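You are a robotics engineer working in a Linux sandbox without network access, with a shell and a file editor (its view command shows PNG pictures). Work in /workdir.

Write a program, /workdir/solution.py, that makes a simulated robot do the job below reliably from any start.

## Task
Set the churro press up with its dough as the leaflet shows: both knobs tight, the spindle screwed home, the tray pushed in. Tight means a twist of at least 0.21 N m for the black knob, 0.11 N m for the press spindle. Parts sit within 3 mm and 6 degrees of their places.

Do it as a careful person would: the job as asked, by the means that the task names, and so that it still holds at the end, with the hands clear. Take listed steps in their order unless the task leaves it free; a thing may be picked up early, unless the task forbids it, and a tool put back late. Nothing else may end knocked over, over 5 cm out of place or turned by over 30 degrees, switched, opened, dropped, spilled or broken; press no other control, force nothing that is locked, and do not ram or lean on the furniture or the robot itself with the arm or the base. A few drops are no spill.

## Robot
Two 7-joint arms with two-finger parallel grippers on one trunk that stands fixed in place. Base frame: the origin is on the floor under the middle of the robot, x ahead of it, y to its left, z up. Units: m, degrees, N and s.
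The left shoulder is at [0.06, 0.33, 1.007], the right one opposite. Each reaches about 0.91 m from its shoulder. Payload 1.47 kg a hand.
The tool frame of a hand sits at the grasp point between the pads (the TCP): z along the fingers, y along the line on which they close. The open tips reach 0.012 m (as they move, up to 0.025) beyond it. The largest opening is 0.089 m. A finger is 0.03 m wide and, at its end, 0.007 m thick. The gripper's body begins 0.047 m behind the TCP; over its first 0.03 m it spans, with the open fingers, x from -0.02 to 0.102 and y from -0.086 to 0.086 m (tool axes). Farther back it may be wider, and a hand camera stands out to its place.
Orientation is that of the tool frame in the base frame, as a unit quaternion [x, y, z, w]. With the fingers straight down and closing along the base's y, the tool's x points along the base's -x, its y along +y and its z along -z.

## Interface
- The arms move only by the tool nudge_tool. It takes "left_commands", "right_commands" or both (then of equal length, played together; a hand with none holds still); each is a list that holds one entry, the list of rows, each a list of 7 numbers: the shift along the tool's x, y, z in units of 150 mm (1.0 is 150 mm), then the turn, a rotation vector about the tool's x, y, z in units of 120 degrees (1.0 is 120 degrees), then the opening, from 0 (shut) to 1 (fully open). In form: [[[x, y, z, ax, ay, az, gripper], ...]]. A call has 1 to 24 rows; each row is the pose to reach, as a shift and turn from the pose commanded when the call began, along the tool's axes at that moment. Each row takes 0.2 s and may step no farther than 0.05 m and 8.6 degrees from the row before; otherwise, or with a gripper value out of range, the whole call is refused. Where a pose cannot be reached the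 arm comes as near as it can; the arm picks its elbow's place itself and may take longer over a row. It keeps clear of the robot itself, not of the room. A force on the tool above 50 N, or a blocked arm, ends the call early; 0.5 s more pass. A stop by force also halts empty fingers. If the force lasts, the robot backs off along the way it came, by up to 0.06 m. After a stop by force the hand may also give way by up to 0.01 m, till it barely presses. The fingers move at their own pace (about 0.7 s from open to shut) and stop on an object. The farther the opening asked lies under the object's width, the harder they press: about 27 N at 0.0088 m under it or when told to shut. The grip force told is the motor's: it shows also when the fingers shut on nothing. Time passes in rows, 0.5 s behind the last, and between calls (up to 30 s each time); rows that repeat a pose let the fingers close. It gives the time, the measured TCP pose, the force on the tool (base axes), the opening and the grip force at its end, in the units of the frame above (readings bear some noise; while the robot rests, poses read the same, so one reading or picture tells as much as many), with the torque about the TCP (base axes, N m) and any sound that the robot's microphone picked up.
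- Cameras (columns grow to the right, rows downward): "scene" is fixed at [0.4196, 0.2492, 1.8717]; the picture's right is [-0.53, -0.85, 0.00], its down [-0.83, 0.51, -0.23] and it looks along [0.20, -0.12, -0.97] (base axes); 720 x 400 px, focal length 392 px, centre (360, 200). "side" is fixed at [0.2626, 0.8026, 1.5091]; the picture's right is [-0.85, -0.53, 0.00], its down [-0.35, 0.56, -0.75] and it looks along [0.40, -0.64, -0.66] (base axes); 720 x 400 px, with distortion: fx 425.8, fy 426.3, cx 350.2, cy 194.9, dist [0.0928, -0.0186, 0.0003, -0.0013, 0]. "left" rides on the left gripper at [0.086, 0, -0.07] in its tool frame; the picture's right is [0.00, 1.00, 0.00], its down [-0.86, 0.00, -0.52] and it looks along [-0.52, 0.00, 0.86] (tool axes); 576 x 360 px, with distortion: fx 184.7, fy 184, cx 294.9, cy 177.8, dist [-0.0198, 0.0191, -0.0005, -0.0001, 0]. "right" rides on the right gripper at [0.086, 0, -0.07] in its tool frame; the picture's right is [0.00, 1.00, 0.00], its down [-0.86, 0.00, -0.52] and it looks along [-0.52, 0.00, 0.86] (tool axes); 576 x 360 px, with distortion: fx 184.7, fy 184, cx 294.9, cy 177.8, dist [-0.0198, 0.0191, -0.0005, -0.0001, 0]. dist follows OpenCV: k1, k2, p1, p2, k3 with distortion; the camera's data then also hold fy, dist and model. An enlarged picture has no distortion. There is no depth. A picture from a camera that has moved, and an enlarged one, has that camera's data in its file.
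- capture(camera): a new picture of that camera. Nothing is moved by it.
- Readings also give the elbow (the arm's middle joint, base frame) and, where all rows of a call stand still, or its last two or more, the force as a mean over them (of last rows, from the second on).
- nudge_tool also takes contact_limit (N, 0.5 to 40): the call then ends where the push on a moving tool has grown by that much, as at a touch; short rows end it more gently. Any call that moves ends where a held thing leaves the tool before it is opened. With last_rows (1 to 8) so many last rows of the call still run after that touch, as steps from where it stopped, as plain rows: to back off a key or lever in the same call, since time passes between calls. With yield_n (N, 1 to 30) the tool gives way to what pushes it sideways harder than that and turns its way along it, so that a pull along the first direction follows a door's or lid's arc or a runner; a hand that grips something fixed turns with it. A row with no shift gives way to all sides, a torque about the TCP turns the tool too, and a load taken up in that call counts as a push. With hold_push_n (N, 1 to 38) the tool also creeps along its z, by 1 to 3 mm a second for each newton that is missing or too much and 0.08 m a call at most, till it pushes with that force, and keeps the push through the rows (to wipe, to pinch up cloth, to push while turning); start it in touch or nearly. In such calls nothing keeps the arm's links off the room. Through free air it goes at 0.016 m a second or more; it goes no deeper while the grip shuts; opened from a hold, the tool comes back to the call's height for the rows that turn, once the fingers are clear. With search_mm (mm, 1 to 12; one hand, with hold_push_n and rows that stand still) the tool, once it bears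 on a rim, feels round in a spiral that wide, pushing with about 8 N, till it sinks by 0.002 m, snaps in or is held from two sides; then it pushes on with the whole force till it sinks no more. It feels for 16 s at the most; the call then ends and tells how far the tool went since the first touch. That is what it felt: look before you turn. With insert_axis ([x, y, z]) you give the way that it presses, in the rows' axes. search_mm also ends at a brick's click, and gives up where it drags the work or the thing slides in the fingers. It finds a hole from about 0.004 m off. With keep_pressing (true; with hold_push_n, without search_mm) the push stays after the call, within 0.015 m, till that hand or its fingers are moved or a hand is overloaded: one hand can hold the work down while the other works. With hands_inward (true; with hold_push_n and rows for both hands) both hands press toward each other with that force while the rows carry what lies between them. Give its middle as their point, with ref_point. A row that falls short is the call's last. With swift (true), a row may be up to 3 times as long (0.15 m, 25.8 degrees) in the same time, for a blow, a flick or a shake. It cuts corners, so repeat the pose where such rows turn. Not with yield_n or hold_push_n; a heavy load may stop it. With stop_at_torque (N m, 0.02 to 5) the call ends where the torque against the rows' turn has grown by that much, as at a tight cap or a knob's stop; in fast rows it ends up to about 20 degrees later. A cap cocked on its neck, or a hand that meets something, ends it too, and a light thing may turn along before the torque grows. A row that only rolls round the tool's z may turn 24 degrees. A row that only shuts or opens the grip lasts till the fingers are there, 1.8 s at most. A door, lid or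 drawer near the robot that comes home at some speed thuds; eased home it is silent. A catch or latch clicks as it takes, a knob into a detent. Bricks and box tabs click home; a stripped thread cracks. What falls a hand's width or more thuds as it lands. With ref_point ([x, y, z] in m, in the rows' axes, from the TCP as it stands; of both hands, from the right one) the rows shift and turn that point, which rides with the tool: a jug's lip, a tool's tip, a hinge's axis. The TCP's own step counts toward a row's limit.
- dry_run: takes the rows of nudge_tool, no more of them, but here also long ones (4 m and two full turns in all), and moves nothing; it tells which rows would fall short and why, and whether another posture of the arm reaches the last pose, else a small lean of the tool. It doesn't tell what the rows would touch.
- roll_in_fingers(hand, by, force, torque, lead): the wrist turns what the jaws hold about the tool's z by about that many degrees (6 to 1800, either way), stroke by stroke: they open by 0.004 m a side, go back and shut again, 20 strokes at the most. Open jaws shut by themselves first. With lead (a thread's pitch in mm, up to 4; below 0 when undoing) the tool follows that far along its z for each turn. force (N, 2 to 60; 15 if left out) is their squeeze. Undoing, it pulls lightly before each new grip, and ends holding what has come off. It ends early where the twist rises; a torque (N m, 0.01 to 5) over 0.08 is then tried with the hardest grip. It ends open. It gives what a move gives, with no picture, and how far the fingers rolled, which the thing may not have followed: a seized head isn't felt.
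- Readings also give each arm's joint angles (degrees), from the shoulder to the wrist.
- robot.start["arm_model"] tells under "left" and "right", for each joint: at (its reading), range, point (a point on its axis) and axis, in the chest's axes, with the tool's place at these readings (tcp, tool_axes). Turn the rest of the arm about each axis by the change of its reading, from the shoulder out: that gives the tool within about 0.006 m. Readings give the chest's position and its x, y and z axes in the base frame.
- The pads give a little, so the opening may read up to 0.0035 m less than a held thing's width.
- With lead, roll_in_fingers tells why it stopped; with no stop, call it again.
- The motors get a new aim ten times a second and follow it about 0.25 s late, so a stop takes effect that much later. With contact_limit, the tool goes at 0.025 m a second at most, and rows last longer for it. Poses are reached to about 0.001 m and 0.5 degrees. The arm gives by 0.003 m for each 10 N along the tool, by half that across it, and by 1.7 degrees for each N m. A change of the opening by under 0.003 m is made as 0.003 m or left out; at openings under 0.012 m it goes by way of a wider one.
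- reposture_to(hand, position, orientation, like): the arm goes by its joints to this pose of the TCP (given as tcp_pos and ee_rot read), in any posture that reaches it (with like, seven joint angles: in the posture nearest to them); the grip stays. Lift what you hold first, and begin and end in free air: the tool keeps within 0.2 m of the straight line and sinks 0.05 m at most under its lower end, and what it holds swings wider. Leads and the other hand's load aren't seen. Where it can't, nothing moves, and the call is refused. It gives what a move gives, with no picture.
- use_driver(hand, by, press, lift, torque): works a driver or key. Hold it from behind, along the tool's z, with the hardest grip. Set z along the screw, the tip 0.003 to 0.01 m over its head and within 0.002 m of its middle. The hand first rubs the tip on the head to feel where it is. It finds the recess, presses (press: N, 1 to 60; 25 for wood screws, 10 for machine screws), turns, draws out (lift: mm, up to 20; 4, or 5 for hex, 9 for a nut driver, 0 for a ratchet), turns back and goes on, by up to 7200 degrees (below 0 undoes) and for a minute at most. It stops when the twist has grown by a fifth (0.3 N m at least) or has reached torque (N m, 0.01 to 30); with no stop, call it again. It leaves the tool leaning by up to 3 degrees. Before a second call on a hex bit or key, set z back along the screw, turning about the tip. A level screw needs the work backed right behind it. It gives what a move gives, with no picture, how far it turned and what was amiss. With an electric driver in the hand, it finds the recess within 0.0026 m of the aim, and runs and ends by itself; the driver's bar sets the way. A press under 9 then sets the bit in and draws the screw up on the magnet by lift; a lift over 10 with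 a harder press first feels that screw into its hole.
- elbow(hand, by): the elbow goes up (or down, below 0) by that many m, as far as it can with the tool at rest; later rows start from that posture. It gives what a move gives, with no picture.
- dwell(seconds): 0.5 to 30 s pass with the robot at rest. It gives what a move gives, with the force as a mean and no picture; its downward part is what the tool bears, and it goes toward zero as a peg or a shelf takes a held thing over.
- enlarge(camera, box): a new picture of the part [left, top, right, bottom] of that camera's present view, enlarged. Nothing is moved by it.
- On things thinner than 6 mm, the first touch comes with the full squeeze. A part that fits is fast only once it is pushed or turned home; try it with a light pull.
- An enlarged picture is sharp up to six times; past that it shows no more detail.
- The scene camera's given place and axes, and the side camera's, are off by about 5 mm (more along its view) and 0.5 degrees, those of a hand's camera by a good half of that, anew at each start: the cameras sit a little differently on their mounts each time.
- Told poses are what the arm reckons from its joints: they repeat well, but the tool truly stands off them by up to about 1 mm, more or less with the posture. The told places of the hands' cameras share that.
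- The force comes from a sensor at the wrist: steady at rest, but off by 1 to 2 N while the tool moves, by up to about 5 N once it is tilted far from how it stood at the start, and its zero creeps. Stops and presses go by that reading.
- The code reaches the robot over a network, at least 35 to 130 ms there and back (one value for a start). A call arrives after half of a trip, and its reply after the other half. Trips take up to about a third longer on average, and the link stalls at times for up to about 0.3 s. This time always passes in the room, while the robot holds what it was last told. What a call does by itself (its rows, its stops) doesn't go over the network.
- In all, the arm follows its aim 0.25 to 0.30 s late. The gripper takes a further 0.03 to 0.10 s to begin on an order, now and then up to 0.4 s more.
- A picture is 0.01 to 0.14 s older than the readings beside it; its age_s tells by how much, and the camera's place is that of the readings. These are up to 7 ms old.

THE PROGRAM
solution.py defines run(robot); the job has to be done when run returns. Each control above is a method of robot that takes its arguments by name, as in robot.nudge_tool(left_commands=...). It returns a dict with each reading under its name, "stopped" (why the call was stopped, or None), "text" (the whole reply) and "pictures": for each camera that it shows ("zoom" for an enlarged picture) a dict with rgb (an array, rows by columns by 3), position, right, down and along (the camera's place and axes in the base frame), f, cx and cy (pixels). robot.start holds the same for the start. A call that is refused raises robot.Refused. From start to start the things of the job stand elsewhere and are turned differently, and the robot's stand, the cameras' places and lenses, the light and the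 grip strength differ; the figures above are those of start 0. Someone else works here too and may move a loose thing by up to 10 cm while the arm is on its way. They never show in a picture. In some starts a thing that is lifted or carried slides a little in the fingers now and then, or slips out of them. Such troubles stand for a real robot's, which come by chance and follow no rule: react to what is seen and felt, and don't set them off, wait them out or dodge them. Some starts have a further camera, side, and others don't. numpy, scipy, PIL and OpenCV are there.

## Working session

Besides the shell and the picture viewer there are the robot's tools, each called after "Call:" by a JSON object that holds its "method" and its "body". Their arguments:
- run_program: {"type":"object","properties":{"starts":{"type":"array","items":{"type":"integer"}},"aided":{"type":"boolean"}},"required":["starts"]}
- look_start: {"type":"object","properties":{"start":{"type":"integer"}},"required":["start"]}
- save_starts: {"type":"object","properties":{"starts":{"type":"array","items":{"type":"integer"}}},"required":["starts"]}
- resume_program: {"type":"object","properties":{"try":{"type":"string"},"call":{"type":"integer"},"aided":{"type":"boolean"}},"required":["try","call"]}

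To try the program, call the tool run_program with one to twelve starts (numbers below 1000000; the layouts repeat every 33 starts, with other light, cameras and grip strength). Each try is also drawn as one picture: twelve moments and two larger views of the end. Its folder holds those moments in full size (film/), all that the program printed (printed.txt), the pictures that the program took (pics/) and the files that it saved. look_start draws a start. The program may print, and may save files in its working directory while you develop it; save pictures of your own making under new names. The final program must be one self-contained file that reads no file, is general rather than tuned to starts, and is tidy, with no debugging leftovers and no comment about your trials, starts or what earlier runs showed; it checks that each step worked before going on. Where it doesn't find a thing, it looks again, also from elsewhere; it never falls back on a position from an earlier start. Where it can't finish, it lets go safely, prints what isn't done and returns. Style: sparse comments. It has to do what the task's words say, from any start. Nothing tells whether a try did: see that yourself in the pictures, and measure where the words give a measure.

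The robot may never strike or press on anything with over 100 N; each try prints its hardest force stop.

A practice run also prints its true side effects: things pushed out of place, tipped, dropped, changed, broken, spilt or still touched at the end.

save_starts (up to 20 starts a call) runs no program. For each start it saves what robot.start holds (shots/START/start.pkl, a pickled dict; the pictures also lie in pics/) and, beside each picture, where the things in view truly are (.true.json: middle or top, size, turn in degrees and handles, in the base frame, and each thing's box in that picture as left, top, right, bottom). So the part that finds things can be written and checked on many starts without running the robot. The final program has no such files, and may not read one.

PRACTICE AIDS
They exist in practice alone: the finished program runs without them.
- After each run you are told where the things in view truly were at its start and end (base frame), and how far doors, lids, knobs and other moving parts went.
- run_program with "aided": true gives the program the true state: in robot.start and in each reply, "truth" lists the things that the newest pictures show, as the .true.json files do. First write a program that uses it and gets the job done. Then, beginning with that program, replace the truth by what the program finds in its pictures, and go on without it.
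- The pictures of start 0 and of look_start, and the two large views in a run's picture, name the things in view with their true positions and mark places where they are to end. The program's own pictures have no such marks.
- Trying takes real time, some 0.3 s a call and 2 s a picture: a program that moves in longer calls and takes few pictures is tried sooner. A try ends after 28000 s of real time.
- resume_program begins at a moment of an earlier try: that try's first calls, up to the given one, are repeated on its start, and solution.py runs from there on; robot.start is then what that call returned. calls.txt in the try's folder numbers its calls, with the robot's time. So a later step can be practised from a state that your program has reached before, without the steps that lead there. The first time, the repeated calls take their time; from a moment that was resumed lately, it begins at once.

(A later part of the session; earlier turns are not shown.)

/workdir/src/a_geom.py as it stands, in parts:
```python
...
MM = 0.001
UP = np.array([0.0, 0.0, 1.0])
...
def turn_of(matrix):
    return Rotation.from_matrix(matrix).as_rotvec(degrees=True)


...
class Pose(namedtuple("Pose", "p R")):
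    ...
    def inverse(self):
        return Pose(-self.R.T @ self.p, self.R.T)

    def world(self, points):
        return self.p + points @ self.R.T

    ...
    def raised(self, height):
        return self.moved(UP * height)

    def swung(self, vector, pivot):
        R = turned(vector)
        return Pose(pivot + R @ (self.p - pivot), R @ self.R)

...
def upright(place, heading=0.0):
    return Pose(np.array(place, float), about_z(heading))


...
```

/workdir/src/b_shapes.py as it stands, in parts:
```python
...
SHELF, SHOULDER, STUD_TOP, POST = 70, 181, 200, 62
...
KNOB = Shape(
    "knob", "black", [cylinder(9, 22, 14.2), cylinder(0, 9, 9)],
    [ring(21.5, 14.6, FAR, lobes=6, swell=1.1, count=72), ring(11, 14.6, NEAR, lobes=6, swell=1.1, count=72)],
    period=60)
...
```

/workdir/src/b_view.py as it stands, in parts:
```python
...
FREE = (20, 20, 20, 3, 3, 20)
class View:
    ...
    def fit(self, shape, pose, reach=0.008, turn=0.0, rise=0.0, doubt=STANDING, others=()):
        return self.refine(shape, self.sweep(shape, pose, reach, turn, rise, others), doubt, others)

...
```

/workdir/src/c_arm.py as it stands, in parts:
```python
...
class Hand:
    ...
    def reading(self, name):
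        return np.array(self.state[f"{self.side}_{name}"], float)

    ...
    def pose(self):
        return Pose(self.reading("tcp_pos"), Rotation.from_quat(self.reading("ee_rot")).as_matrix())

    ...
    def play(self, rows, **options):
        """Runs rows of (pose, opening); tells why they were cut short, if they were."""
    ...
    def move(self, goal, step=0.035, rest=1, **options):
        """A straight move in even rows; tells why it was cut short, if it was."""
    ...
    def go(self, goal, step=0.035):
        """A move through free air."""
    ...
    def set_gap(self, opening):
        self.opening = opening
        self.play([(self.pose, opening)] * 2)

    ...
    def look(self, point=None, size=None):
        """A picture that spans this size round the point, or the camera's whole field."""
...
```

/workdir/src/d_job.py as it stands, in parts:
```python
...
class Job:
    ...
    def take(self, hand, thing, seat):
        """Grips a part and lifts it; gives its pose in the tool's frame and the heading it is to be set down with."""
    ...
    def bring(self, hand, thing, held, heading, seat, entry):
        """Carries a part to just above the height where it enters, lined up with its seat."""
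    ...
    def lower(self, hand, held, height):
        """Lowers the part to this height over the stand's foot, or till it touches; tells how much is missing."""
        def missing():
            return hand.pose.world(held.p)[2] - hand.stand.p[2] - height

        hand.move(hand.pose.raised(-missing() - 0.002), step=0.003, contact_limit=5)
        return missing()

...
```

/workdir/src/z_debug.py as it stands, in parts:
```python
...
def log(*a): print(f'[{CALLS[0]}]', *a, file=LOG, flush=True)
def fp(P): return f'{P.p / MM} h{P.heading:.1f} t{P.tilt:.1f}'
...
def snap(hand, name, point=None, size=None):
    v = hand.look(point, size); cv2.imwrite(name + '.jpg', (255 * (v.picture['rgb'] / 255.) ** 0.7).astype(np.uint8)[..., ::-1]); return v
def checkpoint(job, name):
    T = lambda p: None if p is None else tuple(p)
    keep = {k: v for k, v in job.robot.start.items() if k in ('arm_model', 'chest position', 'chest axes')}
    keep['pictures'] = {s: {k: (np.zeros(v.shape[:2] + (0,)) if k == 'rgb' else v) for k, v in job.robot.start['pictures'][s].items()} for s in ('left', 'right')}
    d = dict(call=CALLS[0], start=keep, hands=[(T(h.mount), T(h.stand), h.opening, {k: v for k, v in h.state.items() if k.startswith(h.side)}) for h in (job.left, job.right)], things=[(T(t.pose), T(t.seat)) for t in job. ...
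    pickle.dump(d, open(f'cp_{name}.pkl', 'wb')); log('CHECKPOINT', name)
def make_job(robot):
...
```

```bash
cd /workdir && cat src/b_view.py
```

```text
# ---------------------------------------------------------------- seeing

Fit = namedtuple("Fit", "pose match")
STANDING = (20, 20, 1, 0, 0, 20)
FREE = (20, 20, 20, 3, 3, 20)


class View:
    """A picture; of a hand's camera also the tool's pose and opening, and the error of its mount."""

    def __init__(self, picture, mount=ORIGIN, tool=None, gap=None):
        self.picture, self.tool, self.gap = picture, tool, gap
        self.eye = Pose(np.array(picture["position"], float),
                        np.array([picture["right"], picture["down"], picture["along"]], float).T) @ mount
        self.f, self.centre = picture["f"], np.array([picture["cx"], picture["cy"]]) - 0.5
        self.tone = cv2.GaussianBlur(np.sqrt(picture["rgb"].astype(np.float32) + 4), (0, 0), 0.9)
        self.grain = float(np.median(np.linalg.norm(self.tone[:, 1:] - self.tone[:, :-1], axis=2)))

    def project(self, points):
        local = (points - self.eye.p) @ self.eye.R
        return local[..., :2] / np.maximum(local[..., 2:], 0.01) * self.f + self.centre

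    def scale(self, points):
        """Pixels to the mm."""
        return float(np.median(self.f * MM / np.maximum((points - self.eye.p) @ self.eye.R[:, 2], 0.01)))

    @staticmethod
    def sample(image, pixels):
        flat = pixels.reshape(len(pixels), -1, 2).astype(np.float32)
        values = cv2.remap(image, flat, None, cv2.INTER_LINEAR, borderMode=cv2.BORDER_CONSTANT)
        return values.reshape(pixels.shape[:-1] + image.shape[2:])

    def holds(self, pixels, margin=3.0):
        return np.all((pixels > margin) & (pixels < np.array(self.tone.shape[1::-1]) - 1 - margin), axis=-1)

    def outline(self, shape, pose, others=()):
        """Points of the part's edges that are in plain sight (part's frame), and their normals in the picture."""
        edges = shape.outline(pose.local(self.eye.p) / MM)
        points = pose.world(edges[:, :3] * MM)
        pixels = self.project(points)
        seen = self.holds(pixels)
        screens = [(other.solids, place) for other, place in others]
        for solids, place in screens + ([(fingers(self.gap), self.tool)] if self.tool else []):
            for solid in solids:
                seen &= ~solid.hides(place.local(points) / MM, place.local(self.eye.p) / MM)
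        along = self.project(points + edges[:, 3:6] @ pose.R.T * 0.1 * MM) - pixels
        normals = along[:, ::-1] * [1, -1] / (np.linalg.norm(along, axis=1)[:, None] + 1e-9)
        return edges[seen, :3] * MM, normals[seen]

    def edges_near(self, pixels, normals, reach):
        """For each pixel the offset of the clearest edge along its normal, and whether there is one."""
        steps = np.arange(-math.ceil(reach) - 1, math.ceil(reach) + 1.1, 0.5)
        track = pixels[:, None] + normals[:, None] * steps[:, None]
        sideways = (normals[:, ::-1] * [1, -1])[:, None]
        profile = sum(self.sample(self.tone, track + sideways * k) for k in (-1.5, 0, 1.5)) / 3
        slope, steps = np.linalg.norm(profile[:, 2:] - profile[:, :-2], axis=2), steps[2:-2]
        before, here, after = slope[:, :-2], slope[:, 1:-1], slope[:, 2:]
        peaks = (here >= before) & (here >= after) & (here > 2.5 * self.grain + 0.02)
        pick = np.arange(len(pixels)), np.argmax(peaks * np.sqrt(here) * np.exp(-0.5 * (steps / reach) ** 2), axis=1)
        bend = np.minimum(before[pick] - 2 * here[pick] + after[pick], -1e-9)
        offsets = steps[pick[1]] + np.clip(0.25 * (before[pick] - after[pick]) / bend, -0.25, 0.25)
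        return offsets, peaks[pick] & self.holds(pixels, reach + 2)

    def sweep(self, shape, pose, reach, turn=0.0, rise=0.0, others=()):
        """Tries level shifts, turns and heights round the pose; gives the one whose edges match best."""
        step = reach / 12
        blur = max(0.6, 0.5 * step / MM * self.scale(pose.at(z=shape.height).p))
        tone = cv2.GaussianBlur(self.tone, (0, 0), blur)
        gx, gy = (cv2.Sobel(tone, cv2.CV_32F, *d, scale=math.hypot(blur, 1) / 8) for d in ((1, 0), (0, 1)))
        xx, yy, xy = (gx * gx).sum(2), (gy * gy).sum(2), (gx * gy).sum(2)
        weight = 1 / (xx + yy + (3 * self.grain + 0.06) ** 2)
        field = np.dstack([(xx - yy) * weight, 2 * xy * weight])
        grid = np.mgrid[-12:13, -12:13, 0:1].reshape(3, -1).T * step
        turn = min(turn, shape.period / 2)
        angles = np.linspace(-turn, turn, 1 + 2 * math.ceil(turn / shape.turn_step))
        heights = np.linspace(-rise, rise, 1 + 2 * math.ceil(rise / 0.003))
        best = -1.0, pose
        for angle, height in itertools.product(angles, heights):
            trial = pose.swung(UP * angle, pose.p).moved(UP * height)
            points, n = self.outline(shape, trial, others)
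            if len(points) >= 12:
                match = self.sample(field, self.project(trial.world(points) + grid[:, None]))
                match = match[..., 0] * (n[:, 0] ** 2 - n[:, 1] ** 2) + match[..., 1] * 2 * n[:, 0] * n[:, 1]
                scores = (np.maximum(match, 0) ** 2).mean(1)
                if scores.max() > best[0]:
                    best = scores.max(), trial.moved(grid[scores.argmax()])
        return best[1]

    def refine(self, shape, pose, doubt=STANDING, others=(), reaches=(2, 1.4, 1, 0.7, 0.5)):
        """Fits the pose to the edges near it. A doubt is in mm along and degrees about the part's axes."""
        doubt = np.array(doubt, float) * [1, 1, 1, 1, 1, shape.period > 0]
        free, values, match = np.flatnonzero(doubt), np.zeros(6), 0.0
        top = Pose(UP * shape.height, np.eye(3))

        def posed(v):
            return pose @ top @ Pose(v[:3] * MM, turned(v[3:])) @ top.inverse()

        for reach in reaches:
            points, normals = self.outline(shape, posed(values), others)
            if len(points) < 12:
                return Fit(pose, 0.0)
            pixels, scale = self.project(posed(values).world(points)), self.scale(posed(values).world(points))
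            offsets, clear = self.edges_near(pixels, normals, max(1.5, reach * scale))
            noise = max(0.6, 0.2 * scale)
            J = np.column_stack([((self.project(posed(values + 0.01 * np.eye(6)[i]).world(points)) - pixels)
                                  * normals).sum(1) for i in free]) / 0.01 / noise
            change, prior = np.zeros(len(free)), 10 / doubt[free] ** 2
            for softness in max(1.0, 2 * reach) ** np.linspace(1, 0, 8):
                weight = clear / (1 + ((J @ change - offsets / noise) / softness) ** 2) ** 2
                change = np.linalg.solve(J.T * weight @ J + np.diag(prior),
                                         J.T * weight @ offsets / noise - prior * values[free])
            values[free] += change
            match = np.sum(clear & (abs(J @ change - offsets / noise) < 1.5)) / max(len(points), 30)
        return Fit(posed(values), float(match))

    def fit(self, shape, pose, reach=0.008, turn=0.0, rise=0.0, doubt=STANDING, others=()):
        return self.refine(shape, self.sweep(shape, pose, reach, turn, rise, others), doubt, others)

    def colours(self):
        """How well each pixel agrees with each paint, judged against the table's colour."""
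        r, g, b = np.log(cv2.GaussianBlur(self.picture["rgb"].astype(np.float32), (0, 0), 0.7) + 6).transpose(2, 0, 1)
        bare = (abs(r - g - 0.2) < 0.13) & (abs(b - g + 0.36) < 0.13)
        bare = bare if bare.mean() > 0.02 else g > 0
        warm, blue, light = (c - np.median(c[bare]) for c in (r - g, b - g, g))

        def ramp(value, low, high):
            return np.clip((value - low) / (high - low), 0, 1)

        return {
            "green": ramp(warm, -0.25, -0.4) * ramp(blue, 0.5, 0.3),
            "red": ramp(warm, 0.25, 0.45) * ramp(blue, -0.5, -0.3),
            "brass": ramp(blue, -0.45, -0.7),
            "orange": ramp(warm, 0.08, 0.14) * ramp(blue, -0.1, -0.2),
            "blue": ramp(blue, 0.5, 0.8),
            "white": ramp(blue, 0.08, 0.16) * ramp(light, 0.0, 0.25),
            "black": ramp(light, -0.55, -0.85) * ramp(abs(warm), 0.4, 0.25) * ramp(blue, 0.7, 0.5),
            "cream": ramp(blue, -0.05, -0.12) * ramp(light, -0.45, -0.2) * ramp(warm, 0.13, 0.08),
        }

    def unhidden(self):
        """1 where the hand's own fingers are not in the picture."""
        mask = np.ones(self.tone.shape[:2], np.float32)
        for s in fingers(self.gap) if self.tool else ():
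            corners = itertools.product((-s.long, s.long), (s.y - s.wide, s.y + s.wide), (max(s.low, -65), s.high))
            pixels = self.project(self.tool.world(np.array(list(corners)) * MM))
            cv2.fillConvexPoly(mask, cv2.convexHull(np.round(pixels).astype(np.int32)), 0)
        return mask

    def patches(self, shape, floor, count=3):
        """The likeliest places of a part that stands on this level, by its patch of colour: (score, pose)."""
        cell, top = 2.0, max(s.high for s in shape.face) * MM
        x, y = np.mgrid[BENCH[0]:BENCH[1]:cell * MM, BENCH[2]:BENCH[3]:cell * MM]
        cover = self.sample(self.colours[shape.colour] * self.unhidden,
                            self.project(np.dstack([x, y, floor + top + 0 * x])))
        half = round(shape.size / MM * 0.75 / cell) + 8
        u, v = np.mgrid[-half:half + 1, -half:half + 1] * cell
        limit = 0 if shape.size < 0.1 else min(50, shape.period / 2) if shape is STAND else 90
        headings, scores = np.arange(-limit, limit + 1, 6.0), []
        for heading in headings:
            c, s, _ = ahead(heading)
            distances = [(f.distance(c * u + s * v, c * v - s * u), f.wall) for f in shape.face]
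            outside = np.min([np.maximum(d, -d - wall) for d, wall in distances], axis=0)
            inner, rim = outside < 0, (outside > 4) & (outside < 12)
            scores.append(cv2.filter2D(cover, -1, inner / inner.sum() - rim / rim.sum(), borderType=cv2.BORDER_CONSTANT))
        best, found = np.max(scores, axis=0), []
        for _ in range(count):
            i = np.unravel_index(best.argmax(), best.shape)
            if best[i] > 0.25:
                found.append((float(best[i]), upright([x[i], y[i], floor], headings[np.argmax([s[i] for s in scores])])))
            best[np.hypot(x - x[i], y - y[i]) < 0.7 * shape.size] = 0
        return found


def solve_mount(views, fits):
    """How the camera truly sits, and where the stand is, from its fits in several views."""
    marks = np.array([[0, 0, SHELF], [0, POST, STUD_TOP], [0, -POST, STUD_TOP], [-100, 0, 12]]) * MM
    sights = [(view.eye, view.eye.local(fit.pose.world(marks))) for view, fit in zip(views, fits)]
    first = Pose(np.r_[fits[0].pose.p[:2], TABLE], about_z(fits[0].pose.heading))

    def unpack(v):
        return Pose(v[:3] * MM, turned(v[3:6])), first @ Pose(v[6:9] * MM, about_z(v[9]))

    def misses(v):
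        mount, stand = unpack(v)
        errors = [((eye @ mount).world(seen) - stand.world(marks)).ravel() / MM for eye, seen in sights]
        return np.r_[np.concatenate(errors), v[:6] / [4, 4, 6, 0.5, 0.5, 0.5], v[8] / 1.0]

    result = least_squares(misses, np.zeros(10), loss="soft_l1", f_scale=0.5)
    return (*unpack(result.x), float(np.sqrt(np.mean(result.fun[:-7] ** 2))))
```

```bash
cd /workdir && cat src/c_arm.py
```

```text
# ---------------------------------------------------------------- arms

class Chain:
    """The kinematics of one arm."""
    EASY = np.radians([0, 30, 0, 100, 0, 30, 0])

    def __init__(self, start, side):
        model = start["arm_model"][side]
        chest, axes = np.array(start["chest position"]), np.array(start["chest axes"])
        self.zero = np.radians(model["at"])
        self.low, self.high = np.radians(np.array(model["range"]) + [8, -8]).T
        self.points = np.array(model["point"]) @ axes + chest
        self.axes = np.array(model["axis"]) @ axes
        self.tool = Pose(np.array(model["tcp"]) @ axes + chest, (np.array(model["tool_axes"]) @ axes).T)
        self.shoulder = self.points[1]
        self.wrist = self.tool.R.T @ (self.points[5] - self.tool.p)
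        self.span = np.linalg.norm(self.points[3] - self.points[1]) + np.linalg.norm(self.points[5] - self.points[3])

    def slack(self, pose):
        """How far the arm is from full stretch at this pose."""
        x, y, z = pose.R.T @ (self.shoulder - pose.p)
        return self.span - math.hypot(z - self.wrist[2], math.hypot(x, y) - math.hypot(*self.wrist[:2]))

    def forward(self, joints):
        link, points, axes = ORIGIN, [], []
        for point, axis, angle in zip(self.points, self.axes, np.degrees(joints - self.zero)):
            points.append(link.world(point))
            axes.append(link.R @ axis)
            link = link.swung(axes[-1] * angle, points[-1])
        return link @ self.tool, np.array(points), np.array(axes)

    def posture(self, goal):
        """Joint angles near the easy posture that reach the goal."""
        joints = self.EASY.copy()
        for i in range(45):
            pose, points, axes = self.forward(joints)
            error = np.r_[goal.p - pose.p, 0.3 * np.radians(turn_of(goal.R @ pose.R.T))]
            J = np.vstack([np.cross(axes, pose.p - points).T, 0.3 * axes.T])
            inverse = J.T @ np.linalg.inv(J @ J.T + 1e-4 * np.eye(6))
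            step = inverse @ error + (np.eye(7) - inverse @ J) @ (self.EASY - joints) * (0.2 if i < 35 else 0)
            joints = np.clip(joints + step * min(1.0, 0.3 / (abs(step).max() + 1e-9)), self.low, self.high)
        return np.degrees(joints)


class Hand:
    """One arm with its gripper and camera."""

    def __init__(self, robot, side):
        self.robot, self.side = robot, side
        self.state = robot.start
        self.chain = Chain(robot.start, side)
        self.lens = robot.start["pictures"][side]
        self.mount, self.stand = ORIGIN, None
        self.opening = self.gap

    def reading(self, name):
        return np.array(self.state[f"{self.side}_{name}"], float)

    @property
    def pose(self):
        return Pose(self.reading("tcp_pos"), Rotation.from_quat(self.reading("ee_rot")).as_matrix())

    @property
    def heading(self):
        return wrapped(self.pose.heading + 180)

    @property
    def gap(self):
        return float(self.reading("finger_gap"))

    @property
    def squeeze(self):
        return float(self.reading("grip_force"))

    def facing(self, place):
        """The heading from the shoulder to a place."""
        return math.degrees(math.atan2(*(place - self.chain.shoulder)[1::-1]))

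    def play(self, rows, **options):
        """Runs rows of (pose, opening); tells why they were cut short, if they were."""
        back = self.pose.inverse()
        commands = []
        for pose, opening in rows:
            step = back @ pose
            commands.append([float(v) for v in (*step.p / 0.15, *turn_of(step.R) / 120, min(1.0, opening / FULL_GAP))])
        self.state = self.robot.nudge_tool(**{f"{self.side}_commands": [commands]}, **options)
        if not self.state["stopped"]:
            self.opening = rows[-1][1]
        return self.state["stopped"]

    def move(self, goal, step=0.035, rest=1, **options):
        """A straight move in even rows; tells why it was cut short, if it was."""
        for _ in range(8):
            start = self.pose
            count = max(1, math.ceil(np.linalg.norm(goal.p - start.p) / step),
                        math.ceil(np.linalg.norm(turn_of(goal.R @ start.R.T)) / 7))
            rows = [(start.toward(goal, min(1.0, (i + 1) / count)), self.opening) for i in range(count + rest)]
            stopped = self.play(rows[:24], **options)
            if stopped or count <= 24:
                break
        return stopped

    def go(self, goal, step=0.035):
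        """A move through free air."""
        for _ in range(3):
            stopped = self.move(goal, step)
            off = np.linalg.norm(goal.p - self.pose.p) + MM * np.linalg.norm(turn_of(goal.R @ self.pose.R.T))
            if stopped or off < 3 * MM:
                break
        if stopped or off > 0.008:
            raise Retry(f"the {self.side} hand did not get there ({stopped})")

    def settle(self, point, place):
        """Brings a point of the tool's frame down to a place. Joints stick in tiny moves, so it corrects from above."""
        for attempt in range(3):
            if attempt:
                self.move(self.pose.raised(0.004))
            self.go(self.pose.moved(place - self.pose.world(point)), step=0.01)
            if apart(self.pose.world(point), place) < 0.45 * MM:
                break

    def travel(self, goal):
        """A long move of the empty hand, high over the table, into an easy posture."""
        try:
            self.state = self.robot.reposture_to(
                hand=self.side, position=goal.p.tolist(), orientation=Rotation.from_matrix(goal.R).as_quat().tolist(),
                like=self.chain.posture(goal).tolist())
        except self.robot.Refused:
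            self.go(goal)

    def set_gap(self, opening):
        self.opening = opening
        self.play([(self.pose, opening)] * 2)

    def rest(self):
        """Force and torque at rest."""
        self.state = self.robot.dwell(seconds=0.5)
        return self.reading("contact_force"), self.reading("moment")

    def look(self, point=None, size=None):
        """A picture that spans this size round the point, or the camera's whole field."""
        height, width = self.lens["rgb"].shape[:2]
        box = [0, 0, width, height]
        if point is not None:
            x, y, z = (self.pose @ LENS @ self.mount).local(point)
            half = np.clip(self.lens["f"] * size / 2 / z, height / 12, height / 2) * np.array([width / height, 1])
            middle = np.array([x, y]) * self.lens["f"] / z + [self.lens["cx"], self.lens["cy"]]
            middle = np.clip(middle, half, [width, height] - half)
            box = [int(round(v)) for v in (*(middle - half), *(middle + half))]
        picture = self.robot.enlarge(camera=self.side, box=box)["pictures"]["zoom"]
        return View(picture, self.mount, self.pose, self.gap)
```

```bash
cd /workdir && cat src/d_job.py; cat src/z_debug.py; cat build.py; cat e3.py; cat fm.py; cat dev.py
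```

```text
# ---------------------------------------------------------------- the job

# In mm: where the pads' lowest corners go on the part (height, aside), then the openings to come down with,
# to hold with and to let go with. The leans are in order of preference.
Grip = namedtuple("Grip", "height aside wide shut loose leans")
GRIPS = {
    DIE: Grip(23, 0, 58, 0, 52, (38, 42, 46)),
    SEAL: Grip(1.8, 25, 18, 0, 13, (38, 42, 46)),
    BARREL: Grip(75, 0, 66, 0, 60, (35, 40, 30, 45)),
    DOUGH: Grip(42, 0, 56, 34, 48, (35, 40, 30, 45)),
    PISTON: Grip(14, 0, 32, 0, 22, (30, 35, 25, 40, 45)),
    YOKE: Grip(12, 0, 44, 0, 38, (35, 40, 30, 45, 50)),
    KNOB: Grip(4, 0, 44, 0, 38, (35, 40, 30, 45, 25, 50)),
    SPINDLE: Grip(82, 0, 62, 0, 55, (30, 35, 25, 40, 45)),
    TRAY: Grip(5, 73.7, 24, 0, 14, (25, 30, 20, 35)),
}
CRUISE = TABLE + 0.225


def tool_on(pose, grip, heading, lean, side):
    """The tool's pose for this grip on a part that stands upright."""
    corner = upright(pose.p, heading).at(0, side * grip.aside * MM, grip.height * MM).p
    return grip_pose(corner, heading, lean, max(grip.loose - 9, 5) * MM)


class Thing:
    """A loose thing on the table, or a part fitted to the stand."""

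    def __init__(self, shape, floor=0):
        self.shape, self.floor = shape, TABLE + floor * MM
        self.pose = self.seat = None


class Job:
    def __init__(self, robot):
        self.robot = robot
        self.left, self.right = Hand(robot, "left"), Hand(robot, "right")
        self.stand, self.block, self.dish = Thing(STAND), Thing(BLOCK), Thing(DISH)
        self.die, self.seal, self.barrel = Thing(DIE, 14), Thing(SEAL), Thing(BARREL)
        self.dough, self.piston, self.yoke = Thing(DOUGH, 4), Thing(PISTON), Thing(YOKE)
        self.knobs, self.spindle, self.tray = [Thing(KNOB), Thing(KNOB)], Thing(SPINDLE, 4), Thing(TRAY)
        self.things = [self.stand, self.block, self.dish, self.die, self.seal, self.barrel, self.dough,
                       self.piston, self.yoke, *self.knobs, self.spindle, self.tray]

    def scenery(self, but=()):
        return [(t.shape, self.stand.pose @ t.seat if t.seat else t.pose)
                for t in self.things if (t.pose or t.seat) and t not in but]

    def fitted(self, stand, but=None):
        return [(t.shape, stand @ t.seat) for t in self.things if t.seat and t is not but]

    # ------------------------------------------------------------ finding

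    def locate(self, view, thing):
        """Updates a loose thing's pose if the picture shows it."""
        shape, found = thing.shape, []
        rivals = [pose for other, pose in self.scenery(but=[thing]) if other.colour == shape.colour]
        for score, pose in view.patches(shape, thing.floor, 4):
            if score > 0.4 and all(apart(pose.p, rival.p) > 0.025 for rival in rivals):
                large = shape.size > 0.1
                fit = view.fit(shape, pose, 0.022 if large else 0.008, 6 if large else 45, doubt=(20, 20, 4, 0, 0, 20),
                               others=self.fitted(pose) if thing is self.stand else ())
                if fit.match > max(0.5, 1.2 - score):
                    found.append((score + fit.match - (2 * apart(pose.p, thing.pose.p) if thing.pose else 0), fit.pose))
        if found:
            pose = max(found, key=lambda item: item[0])[1]
            thing.pose = upright([*pose.p[:2], thing.floor], pose.heading)
        return bool(found)

    def look_over(self, hand, place, size):
        """Looks down on a place from high above; tells which loose things it saw."""
        heading = hand.facing(place)
        for back in np.arange(0.1, 0.3, 0.02):
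            goal = Pose(np.r_[(place - back * ahead(heading))[:2], TABLE + 0.27], leaning(heading, 35))
            if hand.chain.slack(goal) > 0.05:
                break
        self.take_turn(hand)
        hand.travel(goal)
        view = hand.look(np.r_[place[:2], TABLE], size)
        return [t for t in self.things if not t.seat and self.locate(view, t)]

    def find(self, hand, thing):
        side = 1 if hand is self.left else -1
        places = [(thing.pose.p, 0.32)] if thing.pose else []
        places += [(np.array([x, 0.1 + side * y, TABLE]), 0.36) for x, y in ((0.68, 0.25), (0.62, 0.1), (0.7, 0.4))]
        if not any(thing in self.look_over(hand, place, size) for place, size in places):
            raise Failed(f"the {thing.shape.name} is not to be seen standing on the table")

    def take_turn(self, hand):
        """Parks the other hand and lifts this one clear of everything."""
        self.park(self.right if hand is self.left else self.left)
        if hand.pose.p[2] < CRUISE:
            hand.go(hand.pose.raised(CRUISE + 0.02 - hand.pose.p[2]))

    def park(self, hand):
        goal = Pose(np.array([0.47, 0.5 if hand is self.left else -0.42, TABLE + 0.32]), leaning(0, 25))
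        if np.linalg.norm(hand.pose.p - goal.p) > 0.02:
            if hand.pose.p[2] < CRUISE:
                hand.go(hand.pose.raised(CRUISE + 0.02 - hand.pose.p[2]))
            hand.travel(goal)

    def calibrate(self, hand):
        """Finds how the hand's camera is mounted, from several views of the stand."""
        hand.mount = ORIGIN
        self.find(hand, self.stand)
        stand, views = self.stand.pose, []
        hole = stand.at(z=SHELF * MM).p
        for swing, least in ((0, 31), (-40, 25), (0, 52), (40, 40)):
            for lean in range(least, 60, 3):
                goal = Pose(hole, leaning(hand.facing(hole) + swing, lean) @ LENS.R).at(z=-0.3) @ LENS.inverse()
                if hand.chain.slack(goal) > 0.03:
                    break
            hand.go(goal)
            views.append(hand.look(hole, 0.22))
        fits = [view.fit(STAND, stand, 0.018, 3, 0.009, FREE, self.fitted(stand)) for view in views]
        for _ in range(2):
            mount, stand, _ = solve_mount(views, fits)
            fits = [View(view.picture, mount, view.tool, view.gap).fit(STAND, stand, 0.004, doubt=FREE, others=self.fitted(stand)) for view in views]
            fits = [Fit(view.eye @ mount.inverse() @ view.eye.inverse() @ fit.pose, fit.match) for view, fit in zip(views, fits)]
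        hand.mount, hand.stand, error = solve_mount(views, fits)
        if error > 0.8 or min(fit.match for fit in fits) < 0.55:
            raise Retry("the views of the stand disagree")

    def sight_stand(self, hand, others=()):
        """Measures the stand afresh from where the hand is."""
        view = hand.look(hand.stand.at(-0.01, 0, SHELF * MM).p, 0.19)
        fit = view.fit(STAND, hand.stand, 0.006, 1.5, others=self.fitted(hand.stand) + list(others))
        if fit.match < 0.55:
            raise Retry("the stand is not where it was")
        hand.stand = upright([*fit.pose.p[:2], hand.stand.p[2]], fit.pose.heading)
        self.stand.pose = hand.stand
        return hand.stand

    # ------------------------------------------------------------ taking

    def plan(self, hand, thing, seat):
        """The grip with most room and reach at both ends: lean, side, heading at the table, heading at the seat."""
        shape, grip = thing.shape, GRIPS[thing.shape]
        around = self.scenery(but=[thing, self.block, self.dish] if thing.floor > TABLE else [thing])
        posts = [(STAND, hand.stand)] if seat.p[2] + grip.height * MM < TABLE + SHOULDER * MM - 0.01 else []

        def rated(pose, heading, lean, side, gap, scenery):
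            tool = tool_on(pose, grip, heading, lean, side)
            room = min(clearance(tool, gap * MM, scenery), hand.chain.slack(tool.raised(0.03)) - 0.015, 0.018)
            return room - 2e-5 * abs(wrapped(heading - hand.facing(pose.p))), heading

        def near(pose, step):
            first = hand.facing(pose.p) + wrapped(pose.heading - hand.facing(pose.p), step)
            return first + step * np.arange(-(70 // step), 70 // step + 1)

        plans = []
        for (rank, lean), side in itertools.product(enumerate(grip.leans), (1, -1) if shape is SEAL else (1,)):
            if shape in (YOKE, TRAY):
                pairs = [([thing.pose.heading + turn], [seat.heading + turn])
                         for turn in (range(-70, 71, 10) if shape is YOKE else [90])]
            else:
                ends = seat.heading + np.arange(-8, 9, 2) if posts else near(seat, 5)
                pairs = [(near(thing.pose, shape.period / 2 or 5), ends)]
            for starts, ends in pairs:
                room, start = max(rated(thing.pose, h, lean, side, grip.wide, around) for h in starts)
                space, end = max(rated(seat, h, lean, side, grip.loose, posts) for h in ends)
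                plans.append((min(room, space + 0.006) + 0.1 * (room + space) - 0.001 * rank, lean, side, start, end))
        return max(plans)[1:]

    def take(self, hand, thing, seat):
        """Grips a part and lifts it; gives its pose in the tool's frame and the heading it is to be set down with."""
        self.find(hand, thing)
        shape, grip = thing.shape, GRIPS[thing.shape]
        lean, side, start, end = self.plan(hand, thing, hand.stand @ seat)
        pose = thing.pose.raised(hand.stand.p[2] - TABLE)
        hand.opening = grip.wide * MM
        hand.go(tool_on(pose, grip, start, lean, side).raised(max(TABLE + 0.15 - pose.p[2] - grip.height * MM, 0.05)))
        hand.go(tool_on(pose, grip, start, lean, side).raised(shape.height - grip.height * MM + 0.02), step=0.025)
        pose = self.sight_loose(hand, thing, pose, 0.012)
        goal = tool_on(pose, grip, start + wrapped(pose.heading - thing.pose.heading) * (shape.period > 0), lean, side)
        hand.go(goal.raised(shape.height - grip.height * MM + 0.006))
        hand.move(goal, step=0.005, contact_limit=5)
        if hand.pose.p[2] > goal.p[2] + 0.002:
            raise Retry(f"the fingers met something on the way to the {shape.name}")
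        pose = self.sight_loose(hand, thing, pose, 0.004)
        goal = tool_on(pose, grip, hand.heading, lean, side)
        if apart(goal.p, hand.pose.p) > 1.2 * MM:
            hand.move(goal, step=0.005, contact_limit=5)
        hand.set_gap(grip.shut * MM)
        if not shape.period:
            pose = upright(pose.p, hand.heading)
        held = hand.pose.inverse() @ pose
        return held, wrapped(end - hand.heading + pose.heading)

    def sight_loose(self, hand, thing, pose, reach):
        shape = thing.shape
        fit = hand.look(pose.raised(shape.height * 0.8).p, shape.width * 1.3 + 2 * reach).fit(shape, pose, reach, 5)
        if fit.match < 0.5:
            raise Retry(f"the {shape.name} is not where it was")
        return fit.pose

    def sight_held(self, hand, shape, held):
        """Measures how the part sits in the fingers."""
        pose = hand.pose @ held
        view = hand.look(pose.at(z=shape.height * 0.8).p, shape.width * 1.3 + 0.016)
        fit = view.fit(shape, pose, 0.008, 3, 0.006, (10, 10, 10, 1.5, 3, 10))
        if fit.match < 0.45:
            raise Retry(f"the {shape.name} is not in the fingers as it was")
        return hand.pose.inverse() @ fit.pose

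    # ------------------------------------------------------------ placing

    def bring(self, hand, thing, held, heading, seat, entry):
        """Carries a part to just above the height where it enters, lined up with its seat."""
        shape = thing.shape
        hand.go(hand.pose.raised(0.035), step=0.01)
        held = self.sight_held(hand, shape, held)
        hand.go(hand.pose.raised(CRUISE - (hand.pose @ held).p[2]), step=0.025)

        def over(height):
            return upright((hand.stand @ seat).p, heading).raised(height - seat.p[2]) @ held.inverse()

        hand.go(over(CRUISE - TABLE), step=0.025)
        held = self.sight_held(hand, shape, held)
        hand.go(over(entry + 0.008), step=0.02)
        self.sight_stand(hand, [(shape, hand.pose @ held)])
        held = self.sight_held(hand, shape, held)
        hand.go(over(entry + 0.005))
        hand.settle(held.p, (hand.stand @ seat).raised(entry + 0.002 - seat.p[2]).p)
        return held

    def lower(self, hand, held, height):
        """Lowers the part to this height over the stand's foot, or till it touches; tells how much is missing."""
        def missing():
            return hand.pose.world(held.p)[2] - hand.stand.p[2] - height

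        hand.move(hand.pose.raised(-missing() - 0.002), step=0.003, contact_limit=5)
        return missing()

    def sight_fitted(self, hand, thing, seat):
        """Where a part sits on the stand, in the stand's frame."""
        shape = thing.shape
        stand = self.sight_stand(hand, [(shape, hand.stand @ seat)] if not thing.seat else ())
        pose = stand @ seat
        view = hand.look(pose.at(z=shape.height).p, shape.width * 1.3 + 0.016)
        fit = view.fit(shape, pose, 0.005, 30, 0.009, FREE, [(STAND, stand)] + self.fitted(stand, but=thing))
        return Fit(stand.inverse() @ fit.pose, fit.match)

# ---------------------------------------------------------------- development only
import pickle, base64, traceback, os, time
np.set_printoptions(precision=2, suppress=True, linewidth=200)
LOG = open('log.txt', 'w'); CALLS = [0]; PIC = [0]
def log(*a): print(f'[{CALLS[0]}]', *a, file=LOG, flush=True)
def fp(P): return f'{P.p / MM} h{P.heading:.1f} t{P.tilt:.1f}'
class Spy:
    def __init__(s, robot): s.r = robot; s.start = robot.start; s.Refused = robot.Refused
    def __getattr__(s, n):
        f = getattr(s.r, n)
        def g(**k):
            r = f(**k); CALLS[0] += 1
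            side = k.get('hand') or k.get('camera') or ('left' if 'left_commands' in k else 'right' if 'right_commands' in k else None)
            if n != 'enlarge':
                for sd in ([side] if side in ('left', 'right') else ['left', 'right']):
                    if f'{sd}_tcp_pos' in r:
                        log(n, sd[0], np.array(r[f'{sd}_tcp_pos']) / MM, 'F', np.array(r[f'{sd}_contact_force']), 'M', r[f'{sd}_moment'], 'gap', round(r[f'{sd}_finger_gap'] / MM, 1), r[f'{sd}_grip_force'], 'q', np.array(r[f'{sd}_joint angles']).round().astype(int), {a: b for a, b in k.items() if isinstance(b, (int, float))} or '', r['stopped'] or '', [l for l in r['text'].split('\n') if 'sound' in l or 'heard' in l] or '')
            return r
        return g
_fit = View.fit
def fit_logged(s, shape, pose, reach=0.008, turn=0.0, rise=0.0, doubt=STANDING, others=()):
    f = _fit(s, shape, pose, reach, turn, rise, doubt, others)
    import inspect
    if inspect.stack()[1].function != 'locate':
        PIC[0] += 1; name = f'f{PIC[0]:03d}_{shape.name.split()[-1]}'
        log('FIT', name, 'match %.2f' % f.match, fp(f.pose), 'd', (f.pose.p - pose.p) / MM)
        im = (255 * (s.picture['rgb'] / 255.) ** 0.7).astype(np.uint8)
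        P, n = s.outline(shape, f.pose, others)
        for u in s.project(f.pose.world(P)): cv2.circle(im, tuple(int(a) for a in np.round(u * 16)), 12, (255, 0, 255), -1, cv2.LINE_AA, 4)
        cv2.imwrite(name + '.jpg', im[..., ::-1])
        pickle.dump(dict(picture=s.picture, eye=tuple(s.eye), tool=s.tool and tuple(s.tool), gap=s.gap, pose=tuple(pose), fit=tuple(f.pose), args=(reach, turn, rise, doubt), others=[(a.name, tuple(b)) for a, b in others]), open(name + '.pkl', 'wb'))
    return f
View.fit = fit_logged
def snap(hand, name, point=None, size=None):
    v = hand.look(point, size); cv2.imwrite(name + '.jpg', (255 * (v.picture['rgb'] / 255.) ** 0.7).astype(np.uint8)[..., ::-1]); return v
def checkpoint(job, name):
    T = lambda p: None if p is None else tuple(p)
    keep = {k: v for k, v in job.robot.start.items() if k in ('arm_model', 'chest position', 'chest axes')}
    keep['pictures'] = {s: {k: (np.zeros(v.shape[:2] + (0,)) if k == 'rgb' else v) for k, v in job.robot.start['pictures'][s].items()} for s in ('left', 'right')}
    d = dict(call=CALLS[0], start=keep, hands=[(T(h.mount), T(h.stand), h.opening, {k: v for k, v in h.state.items() if k.startswith(h.side)}) for h in (job.left, job.right)], things=[(T(t.pose), T(t.seat)) for t in job.things])
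    pickle.dump(d, open(f'cp_{name}.pkl', 'wb')); log('CHECKPOINT', name)
def make_job(robot):
    robot = Spy(robot)
    if not RESUME: return Job(robot)
    d = pickle.loads(base64.b64decode(RESUME)); CALLS[0] = d['call']; P = lambda p: None if p is None else Pose(*p)
    robot.start = {**d['hands'][0][3], **d['hands'][1][3], **robot.start, **d['start']}
    job = Job(robot)
    for h, (m, s, o, _) in zip((job.left, job.right), d['hands']): h.mount, h.stand, h.opening = P(m), P(s), o
    for t, (p, s) in zip(job.things, d['things']): t.pose, t.seat = P(p), P(s)
    return job
import sys,base64,pickle,glob
# build.py [exp.py [run_dir checkpoint]]
s=''.join(open(f'/workdir/src/{f}.py').read().rstrip('\n')+'\n\n\n' for f in('a_geom','b_shapes','b_view','c_arm','d_job')).rstrip('\n')+'\n'
if len(sys.argv)>1:
    r=''
    if len(sys.argv)>2:
        d=glob.glob(f'/workdir/runs/{sys.argv[2]}*')[0]; b=open(f'{d}/cp_{sys.argv[3]}.pkl','rb').read(); r=base64.b64encode(b).decode(); print(d,'call',pickle.loads(b)['call'])
    s+=open('/workdir/src/z_debug.py').read()+f'RESUME={r!r}\n'+open(sys.argv[1]).read()
open('/workdir/solution.py','w').write(s); compile(s,'s','exec')
def simple(job,h,thing,seat,entry,final):
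    held,heading=job.take(h,thing,seat); log('held',fp(held),'heading',heading,'gap',h.gap)
    held=job.bring(h,thing,held,heading,seat,entry*MM)
    log('missing',job.lower(h,held,final*MM)/MM); snap(h,thing.shape.name+'_low',h.pose.p,0.11)
    h.set_gap(GRIPS[thing.shape].loose*MM); h.go(h.pose.raised(0.04),step=0.02)
    f=job.sight_fitted(h,thing,seat); log('SEATED',thing.shape.name,fp(f.pose),f.match); thing.seat=upright([*f.pose.p[:2],seat.p[2]],f.pose.heading); checkpoint(job,thing.shape.name)
def on(t,z): return upright([*t.seat.p[:2],z*MM])
def run(robot):
    job=make_job(robot); h=job.left; r=job.right
    try:
        simple(job,r,job.dough,on(job.barrel,88),180,143)
        simple(job,h,job.piston,on(job.barrel,146),180,169)
        simple(job,r,job.yoke,upright([0,0,0.181]),200,181)
    except Exception: log(traceback.format_exc())
import sys,glob,cv2
from pm import sheet
d=glob.glob(f'/workdir/runs/{sys.argv[1]}*')[0]; fs=[]
for p in sys.argv[3:]: fs+=sorted(glob.glob(f'{d}/{p}.jpg'))
sheet('/tmp/m.png',int(sys.argv[2]),[cv2.imread(f)[...,::-1] for f in fs],[f.split('/')[-1][:-4] for f in fs])
import pickle,sys,glob,os
for f in ('a_geom','b_shapes','b_view','c_arm'): exec(open(f'/workdir/src/{f}.py').read())
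from pm import sheet
np.set_printoptions(precision=2,suppress=True,linewidth=160)
def draw(v,items,k=1):
    im=cv2.resize(v.picture['rgb'],None,fx=k,fy=k,interpolation=cv2.INTER_CUBIC)
    im=(255*(im/255.)**0.7).astype(np.uint8)
    for i,(sh,po) in enumerate(items):
        P,n=v.outline(sh,po,[x for j,x in enumerate(items) if j!=i])
        for u in v.project(po.p+P@po.R.T): cv2.circle(im,tuple(int(a) for a in np.round(((u+.5)*k-.5)*16)),12,(255,0,255),-1,cv2.LINE_AA,4)
    return im
def mk(d,mount=ORIGIN):
    return View(d['picture'],mount,Pose(*d['tool']) if d.get('tool') is not None else None,d.get('gap'))
STARTS=[0,2,4,6,9,11,12,14,16,19,21,22]
def load(s): return pickle.load(open(f'/workdir/runs/008_start{s}/views.pkl','rb'))
SHAPES={s.name:s for s in(STAND,BLOCK,DIE,SEAL,BARREL,DISH,DOUGH,PISTON,YOKE,KNOB,SPINDLE,TRAY)}
def rec(run,name):
    f=glob.glob(f'/workdir/runs/{run}*/{name}*.pkl')[0]; d=pickle.load(open(f,'rb'))
    v=View(d['picture'],ORIGIN,d['tool'] and Pose(*d['tool']),d['gap']); v.eye=Pose(*d['eye'])
    v.pose,v.was,v.args,v.others=Pose(*d['pose']),Pose(*d['fit']),d['args'],[(SHAPES[a],Pose(*b)) for a,b in d['others']]
    v.shape=[s for n,s in SHAPES.items() if n.split()[-1]==f[:-4].split('_')[-1]][0]
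    return v
def fp(P): return f'{P.p / MM} h{P.heading:.1f} t{P.tilt:.1f}'
import json
def pic(run,n,mount=ORIGIN,gap=0.0887):
    f=glob.glob(f'/workdir/runs/{run}*/pics/{n}*.png')[0]; d=json.load(open(f[:-4]+'.json')); d['rgb']=cv2.imread(f)[...,::-1].copy()
    v=View(d,mount); v.tool=View(d).eye@LENS.inverse(); v.gap=gap; return v
def cp(run,name): return pickle.load(open(glob.glob(f'/workdir/runs/{run}*/cp_{name}.pkl')[0],'rb'))
```

```bash
cd /workdir && cat e4.py; ls runs; ls runs/013*; ls runs/013*/film; cat shots/0/pics/*scene*.true.json | head -c 5000
```

```text
def run(robot):
    job=make_job(robot); h=job.left
    h.go(h.pose.raised(0.03)); P0=h.pose; c=np.zeros(3); rng=np.random.default_rng(0)
    def mv(d,rest=0,**k):
        nonlocal c
        d=np.array(d,float); c=c+d; h.move(h.pose.moved(d*MM),rest=rest,**k); print(d,'err',(h.pose.p-P0.p)/MM-c,turn_of(h.pose.R@P0.R.T),file=out)
    out=open('noise.txt','w')
    for ax in range(3):
        for s in(1,1,1,-1,-1,-1): mv(np.eye(3)[ax]*0.5*s)
    for s in(1,-1,1,-1,1,1,-1,-1): mv([0,0,5*s],1)
    print('rest4',file=out)
    for s in(1,-1,1,-1): mv([0,0,5*s],4)
    print('contact',file=out)
    for s in(1,-1,1,-1): mv([0,0,5*s],1,step=0.002,contact_limit=5)
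    print('zero',file=out)
    for s in range(3): mv([0,0,0])
    for s in range(4): mv([0.05,0,0])
    out.close()
001_start0
004_start0
005_start0
006_start0
007_start0
008_start0
008_start11
008_start12
008_start14
008_start16
008_start19
008_start2
008_start21
008_start22
008_start4
008_start6
008_start9
009_start0
010_start0
011_start0
012_start0
013_start0
calls.txt
cp_dough.pkl
cp_piston.pkl
cp_yoke.pkl
dough_low.jpg
f001_dough.jpg
f001_dough.pkl
f002_dough.jpg
f002_dough.pkl
f003_dough.jpg
f003_dough.pkl
f004_dough.jpg
f004_dough.pkl
f005_stand.jpg
f005_stand.pkl
f006_dough.jpg
f006_dough.pkl
f007_stand.jpg
f007_stand.pkl
f008_dough.jpg
f008_dough.pkl
f009_piston.jpg
f009_piston.pkl
f010_piston.jpg
f010_piston.pkl
f011_piston.jpg
f011_piston.pkl
f012_piston.jpg
f012_piston.pkl
f013_stand.jpg
f013_stand.pkl
f014_piston.jpg
f014_piston.pkl
f015_stand.jpg
f015_stand.pkl
f016_piston.jpg
f016_piston.pkl
f017_yoke.jpg
f017_yoke.pkl
f018_yoke.jpg
f018_yoke.pkl
f019_yoke.jpg
f019_yoke.pkl
f020_yoke.jpg
f020_yoke.pkl
f021_stand.jpg
f021_stand.pkl
f022_yoke.jpg
f022_yoke.pkl
f023_stand.jpg
f023_stand.pkl
f024_yoke.jpg
f024_yoke.pkl
film
film.png
log.txt
pics
piston_low.jpg
printed.txt
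solution.py
yoke_low.jpg
00_129s.png
01_137s.png
02_147s.png
03_156s.png
04_168s.png
05_177s.png
06_198s.png
07_209s.png
08_221s.png
09_234s.png
10_247s.png
11_255s.png
{"time_s": 0.0, "things": [{"name": "press stand", "centre": [0.705, 0.122, 0.84], "size": [0.18, 0.17, 0.2], "yaw": -89.0, "tilt": 0, "foot_top_z": [0.74, 0.94], "box": [307, 141, 387, 223]}, {"name": "star die", "centre": [0.681, 0.407, 0.771], "size": [0.056, 0.056, 0.034], "yaw": -95.0, "tilt": 0, "foot_top_z": [0.754, 0.788], "box": [255, 231, 275, 251]}, {"name": "barrel seal", "centre": [0.686, 0.546, 0.742], "size": [0.055, 0.055, 0.005], "yaw": -106.0, "tilt": 0, "foot_top_z": [0.74, 0.745], "box": [214, 257, 234, 277]}, {"name": "press barrel", "centre": [0.558, 0.255, 0.79], "size": [0.051, 0.051, 0.1], "yaw": -105.0, "tilt": 0, "foot_top_z": [0.74, 0.84], "box": [323, 236, 344, 259]}, {"name": "chilled dough", "centre": [0.648, -0.345, 0.773], "size": [0.04, 0.04, 0.058], "yaw": -51.0, "tilt": 0, "foot_top_z": [0.744, 0.802], "box": [478, 107, 497, 127]}, {"name": "press piston", "centre": [0.549, 0.428, 0.755], "size": [0.042, 0.042, 0.03], "yaw": -65.0, "tilt": 0, "foot_top_z": [0.74, 0.77], "box": [276, 278, 292, 293]}, {"name": "press yoke", "centre": [0.819, -0.208, 0.753], "size": [0.15, 0.057, 0.026], "yaw": -113.0, "tilt": 0, "foot_top_z": [0.74, 0.766], "box": [393, 91, 441, 109]}, {"name": "catch tray", "centre": [0.659, -0.055, 0.75], "size": [0.082, 0.15, 0.02], "yaw": -79.0, "tilt": 0, "foot_top_z": [0.74, 0.76], "box": [379, 140, 432, 192]}, {"name": "black knob", "centre": [0.576, -0.218, 0.751], "size": [0.03, 0.031, 0.023], "yaw": -83.0, "tilt": 0, "foot_top_z": [0.74, 0.763], "box": [460, 154, 472, 165]}, {"name": "black knob", "centre": [0.644, -0.191, 0.751], "size": [0.03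, 0.031, 0.023], "yaw": -83.0, "tilt": 0, "foot_top_z": [0.74, 0.763], "box": [440, 141, 451, 151]}, {"name": "press spindle", "centre": [0.673, 0.307, 0.796], "size": [0.048, 0.048, 0.104], "yaw": -95.0, "tilt": 0, "foot_top_z": [0.744, 0.848], "box": [284, 212, 302, 229]}, {"name": "dough dish", "centre": [0.648, -0.345, 0.743], "size": [0.08, 0.08, 0.007], "yaw": -51.0, "tilt": 0, "foot_top_z": [0.74, 0.747], "box": [470, 108, 499, 135]}]}
```

View /workdir/start0/pics/000_side.png

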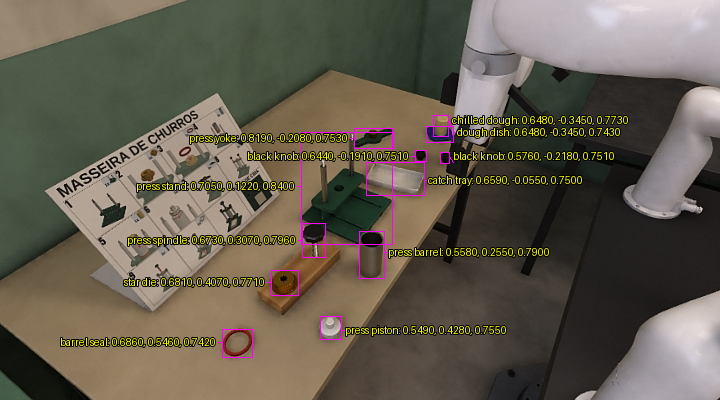

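```bash
cd /workdir && cat > e5.py <<'EOF'
def twist(h,axis):
    return (h.reading('moment')+np.cross(h.pose.p-axis,h.reading('contact_force')))[2]
def tru(h,name):
    for t in h.state.get('truth',[]) or []:
        if t['name']==name and t['centre'][2]>0.85: log('  TRUTH',t['centre'],t['yaw'],t['tilt'],t['foot_top_z'])
def run(robot):
    job=make_job(robot); h=job.right
    try:
        for y in (-POST,):
            thing=job.knobs[0]; seat=upright([0,y*MM,0.191])
            held,heading=job.take(h,thing,seat); log('held',fp(held),'heading',heading,'gap',h.gap, 'hand heading',h.heading)
            heading+=30
            held=job.bring(h,thing,held,heading,seat,0.200)
            checkpoint(job,'kover'); log('HELD',repr(held.p),repr(turn_of(held.R)))
            log('missing',job.lower(h,held,0.197)/MM); snap(h,'knob_low',h.pose.p,0.11); tru(h,'black knob')
            axis=h.pose.world(held.p); first=h.pose; shut=h.opening
            for i in range(12):
                start=h.pose; t0=twist(h,axis)
                rows=[(start.swung(-UP*7.5*(k+1),axis).raised(-0.00003*(k+1)),0) for k in range(8)]
                s=h.play(rows+rows[-1:],stop_at_torque=0.1); log('STROKE',i,s,'twist',twist(h,axis)-t0,'head',h.heading); tru(h,'black knob')
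                if s: break
                if i==0: 
                    h.move(h.pose.raised(0.002)); log('pull'); h.move(h.pose.raised(-0.002))
                h.set_gap(0.038)
                v=h.look(axis+UP*0.02,0.06); f=v.fit(KNOB,upright(axis,h.heading),0.004,30,0.006,FREE); log('knob',fp(h.stand.inverse()@f.pose))
                first=first.raised(-0.00024)
                h.go(first); h.set_gap(0)
    except Exception: log(traceback.format_exc())
EOF
python3 build.py e5.py 013 yoke
```

```text
/workdir/runs/013_start0 call 209
```

Call:
{"method": "resume_program", "body": {"try": "013_start0", "call": 209, "aided": true}}

```text
start 0: the program ran to its end; ended at 271 s after 12 calls; force stops 0; side effects: none; picture: runs/014_start0/film.png
truly, at the start (base frame, m): press stand middle [0.705, 0.122, 0.84], turned -89.0 degrees; star die middle [0.681, 0.407, 0.771], turned -95.0 degrees; barrel seal middle [0.686, 0.546, 0.742], turned -106.0 degrees; press barrel middle [0.558, 0.255, 0.79], turned -105.0 degrees; chilled dough middle [0.648, -0.345, 0.773], turned -51.0 degrees; press piston middle [0.549, 0.428, 0.755], turned -65.0 degrees; press yoke middle [0.819, -0.208, 0.753], turned -113.0 degrees; catch tray middle [0.659, -0.055, 0.75], turned -79.0 degrees; black knob middle [0.576, -0.218, 0.751], turned -83.0 degrees; black knob middle [0.644, -0.191, 0.751], turned -83.0 degrees; press spindle middle [0.673, 0.307, 0.796], turned -95.0 degrees; dough dish middle [0.648, -0.345, 0.743], turned -51.0 degrees
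truly, at the end (base frame, m): press stand middle [0.705, 0.122, 0.84], turned -89.0 degrees; star die middle [0.731, 0.123, 0.811], turned -88.0 degrees; barrel seal middle [0.731, 0.122, 0.817], turned -133.0 degrees; press barrel middle [0.73, 0.123, 0.87], turned -98.0 degrees; press piston middle [0.731, 0.123, 0.901], turned -74.0 degrees; press yoke middle [0.73, 0.122, 0.933], turned -89.0 degrees; catch tray middle [0.659, -0.055, 0.75], turned -79.0 degrees; black knob middle [0.576, -0.218, 0.751], turned -83.0 degrees; black knob middle [0.698, -0.182, 0.751], turned -95.0 degrees; press spindle middle [0.673, 0.306, 0.796], turned -95.0 degrees; dough dish middle [0.648, -0.344, 0.743], turned -51.0 degrees; parts block middle [0.677, 0.356, 0.755], turned -95.0 degrees
```

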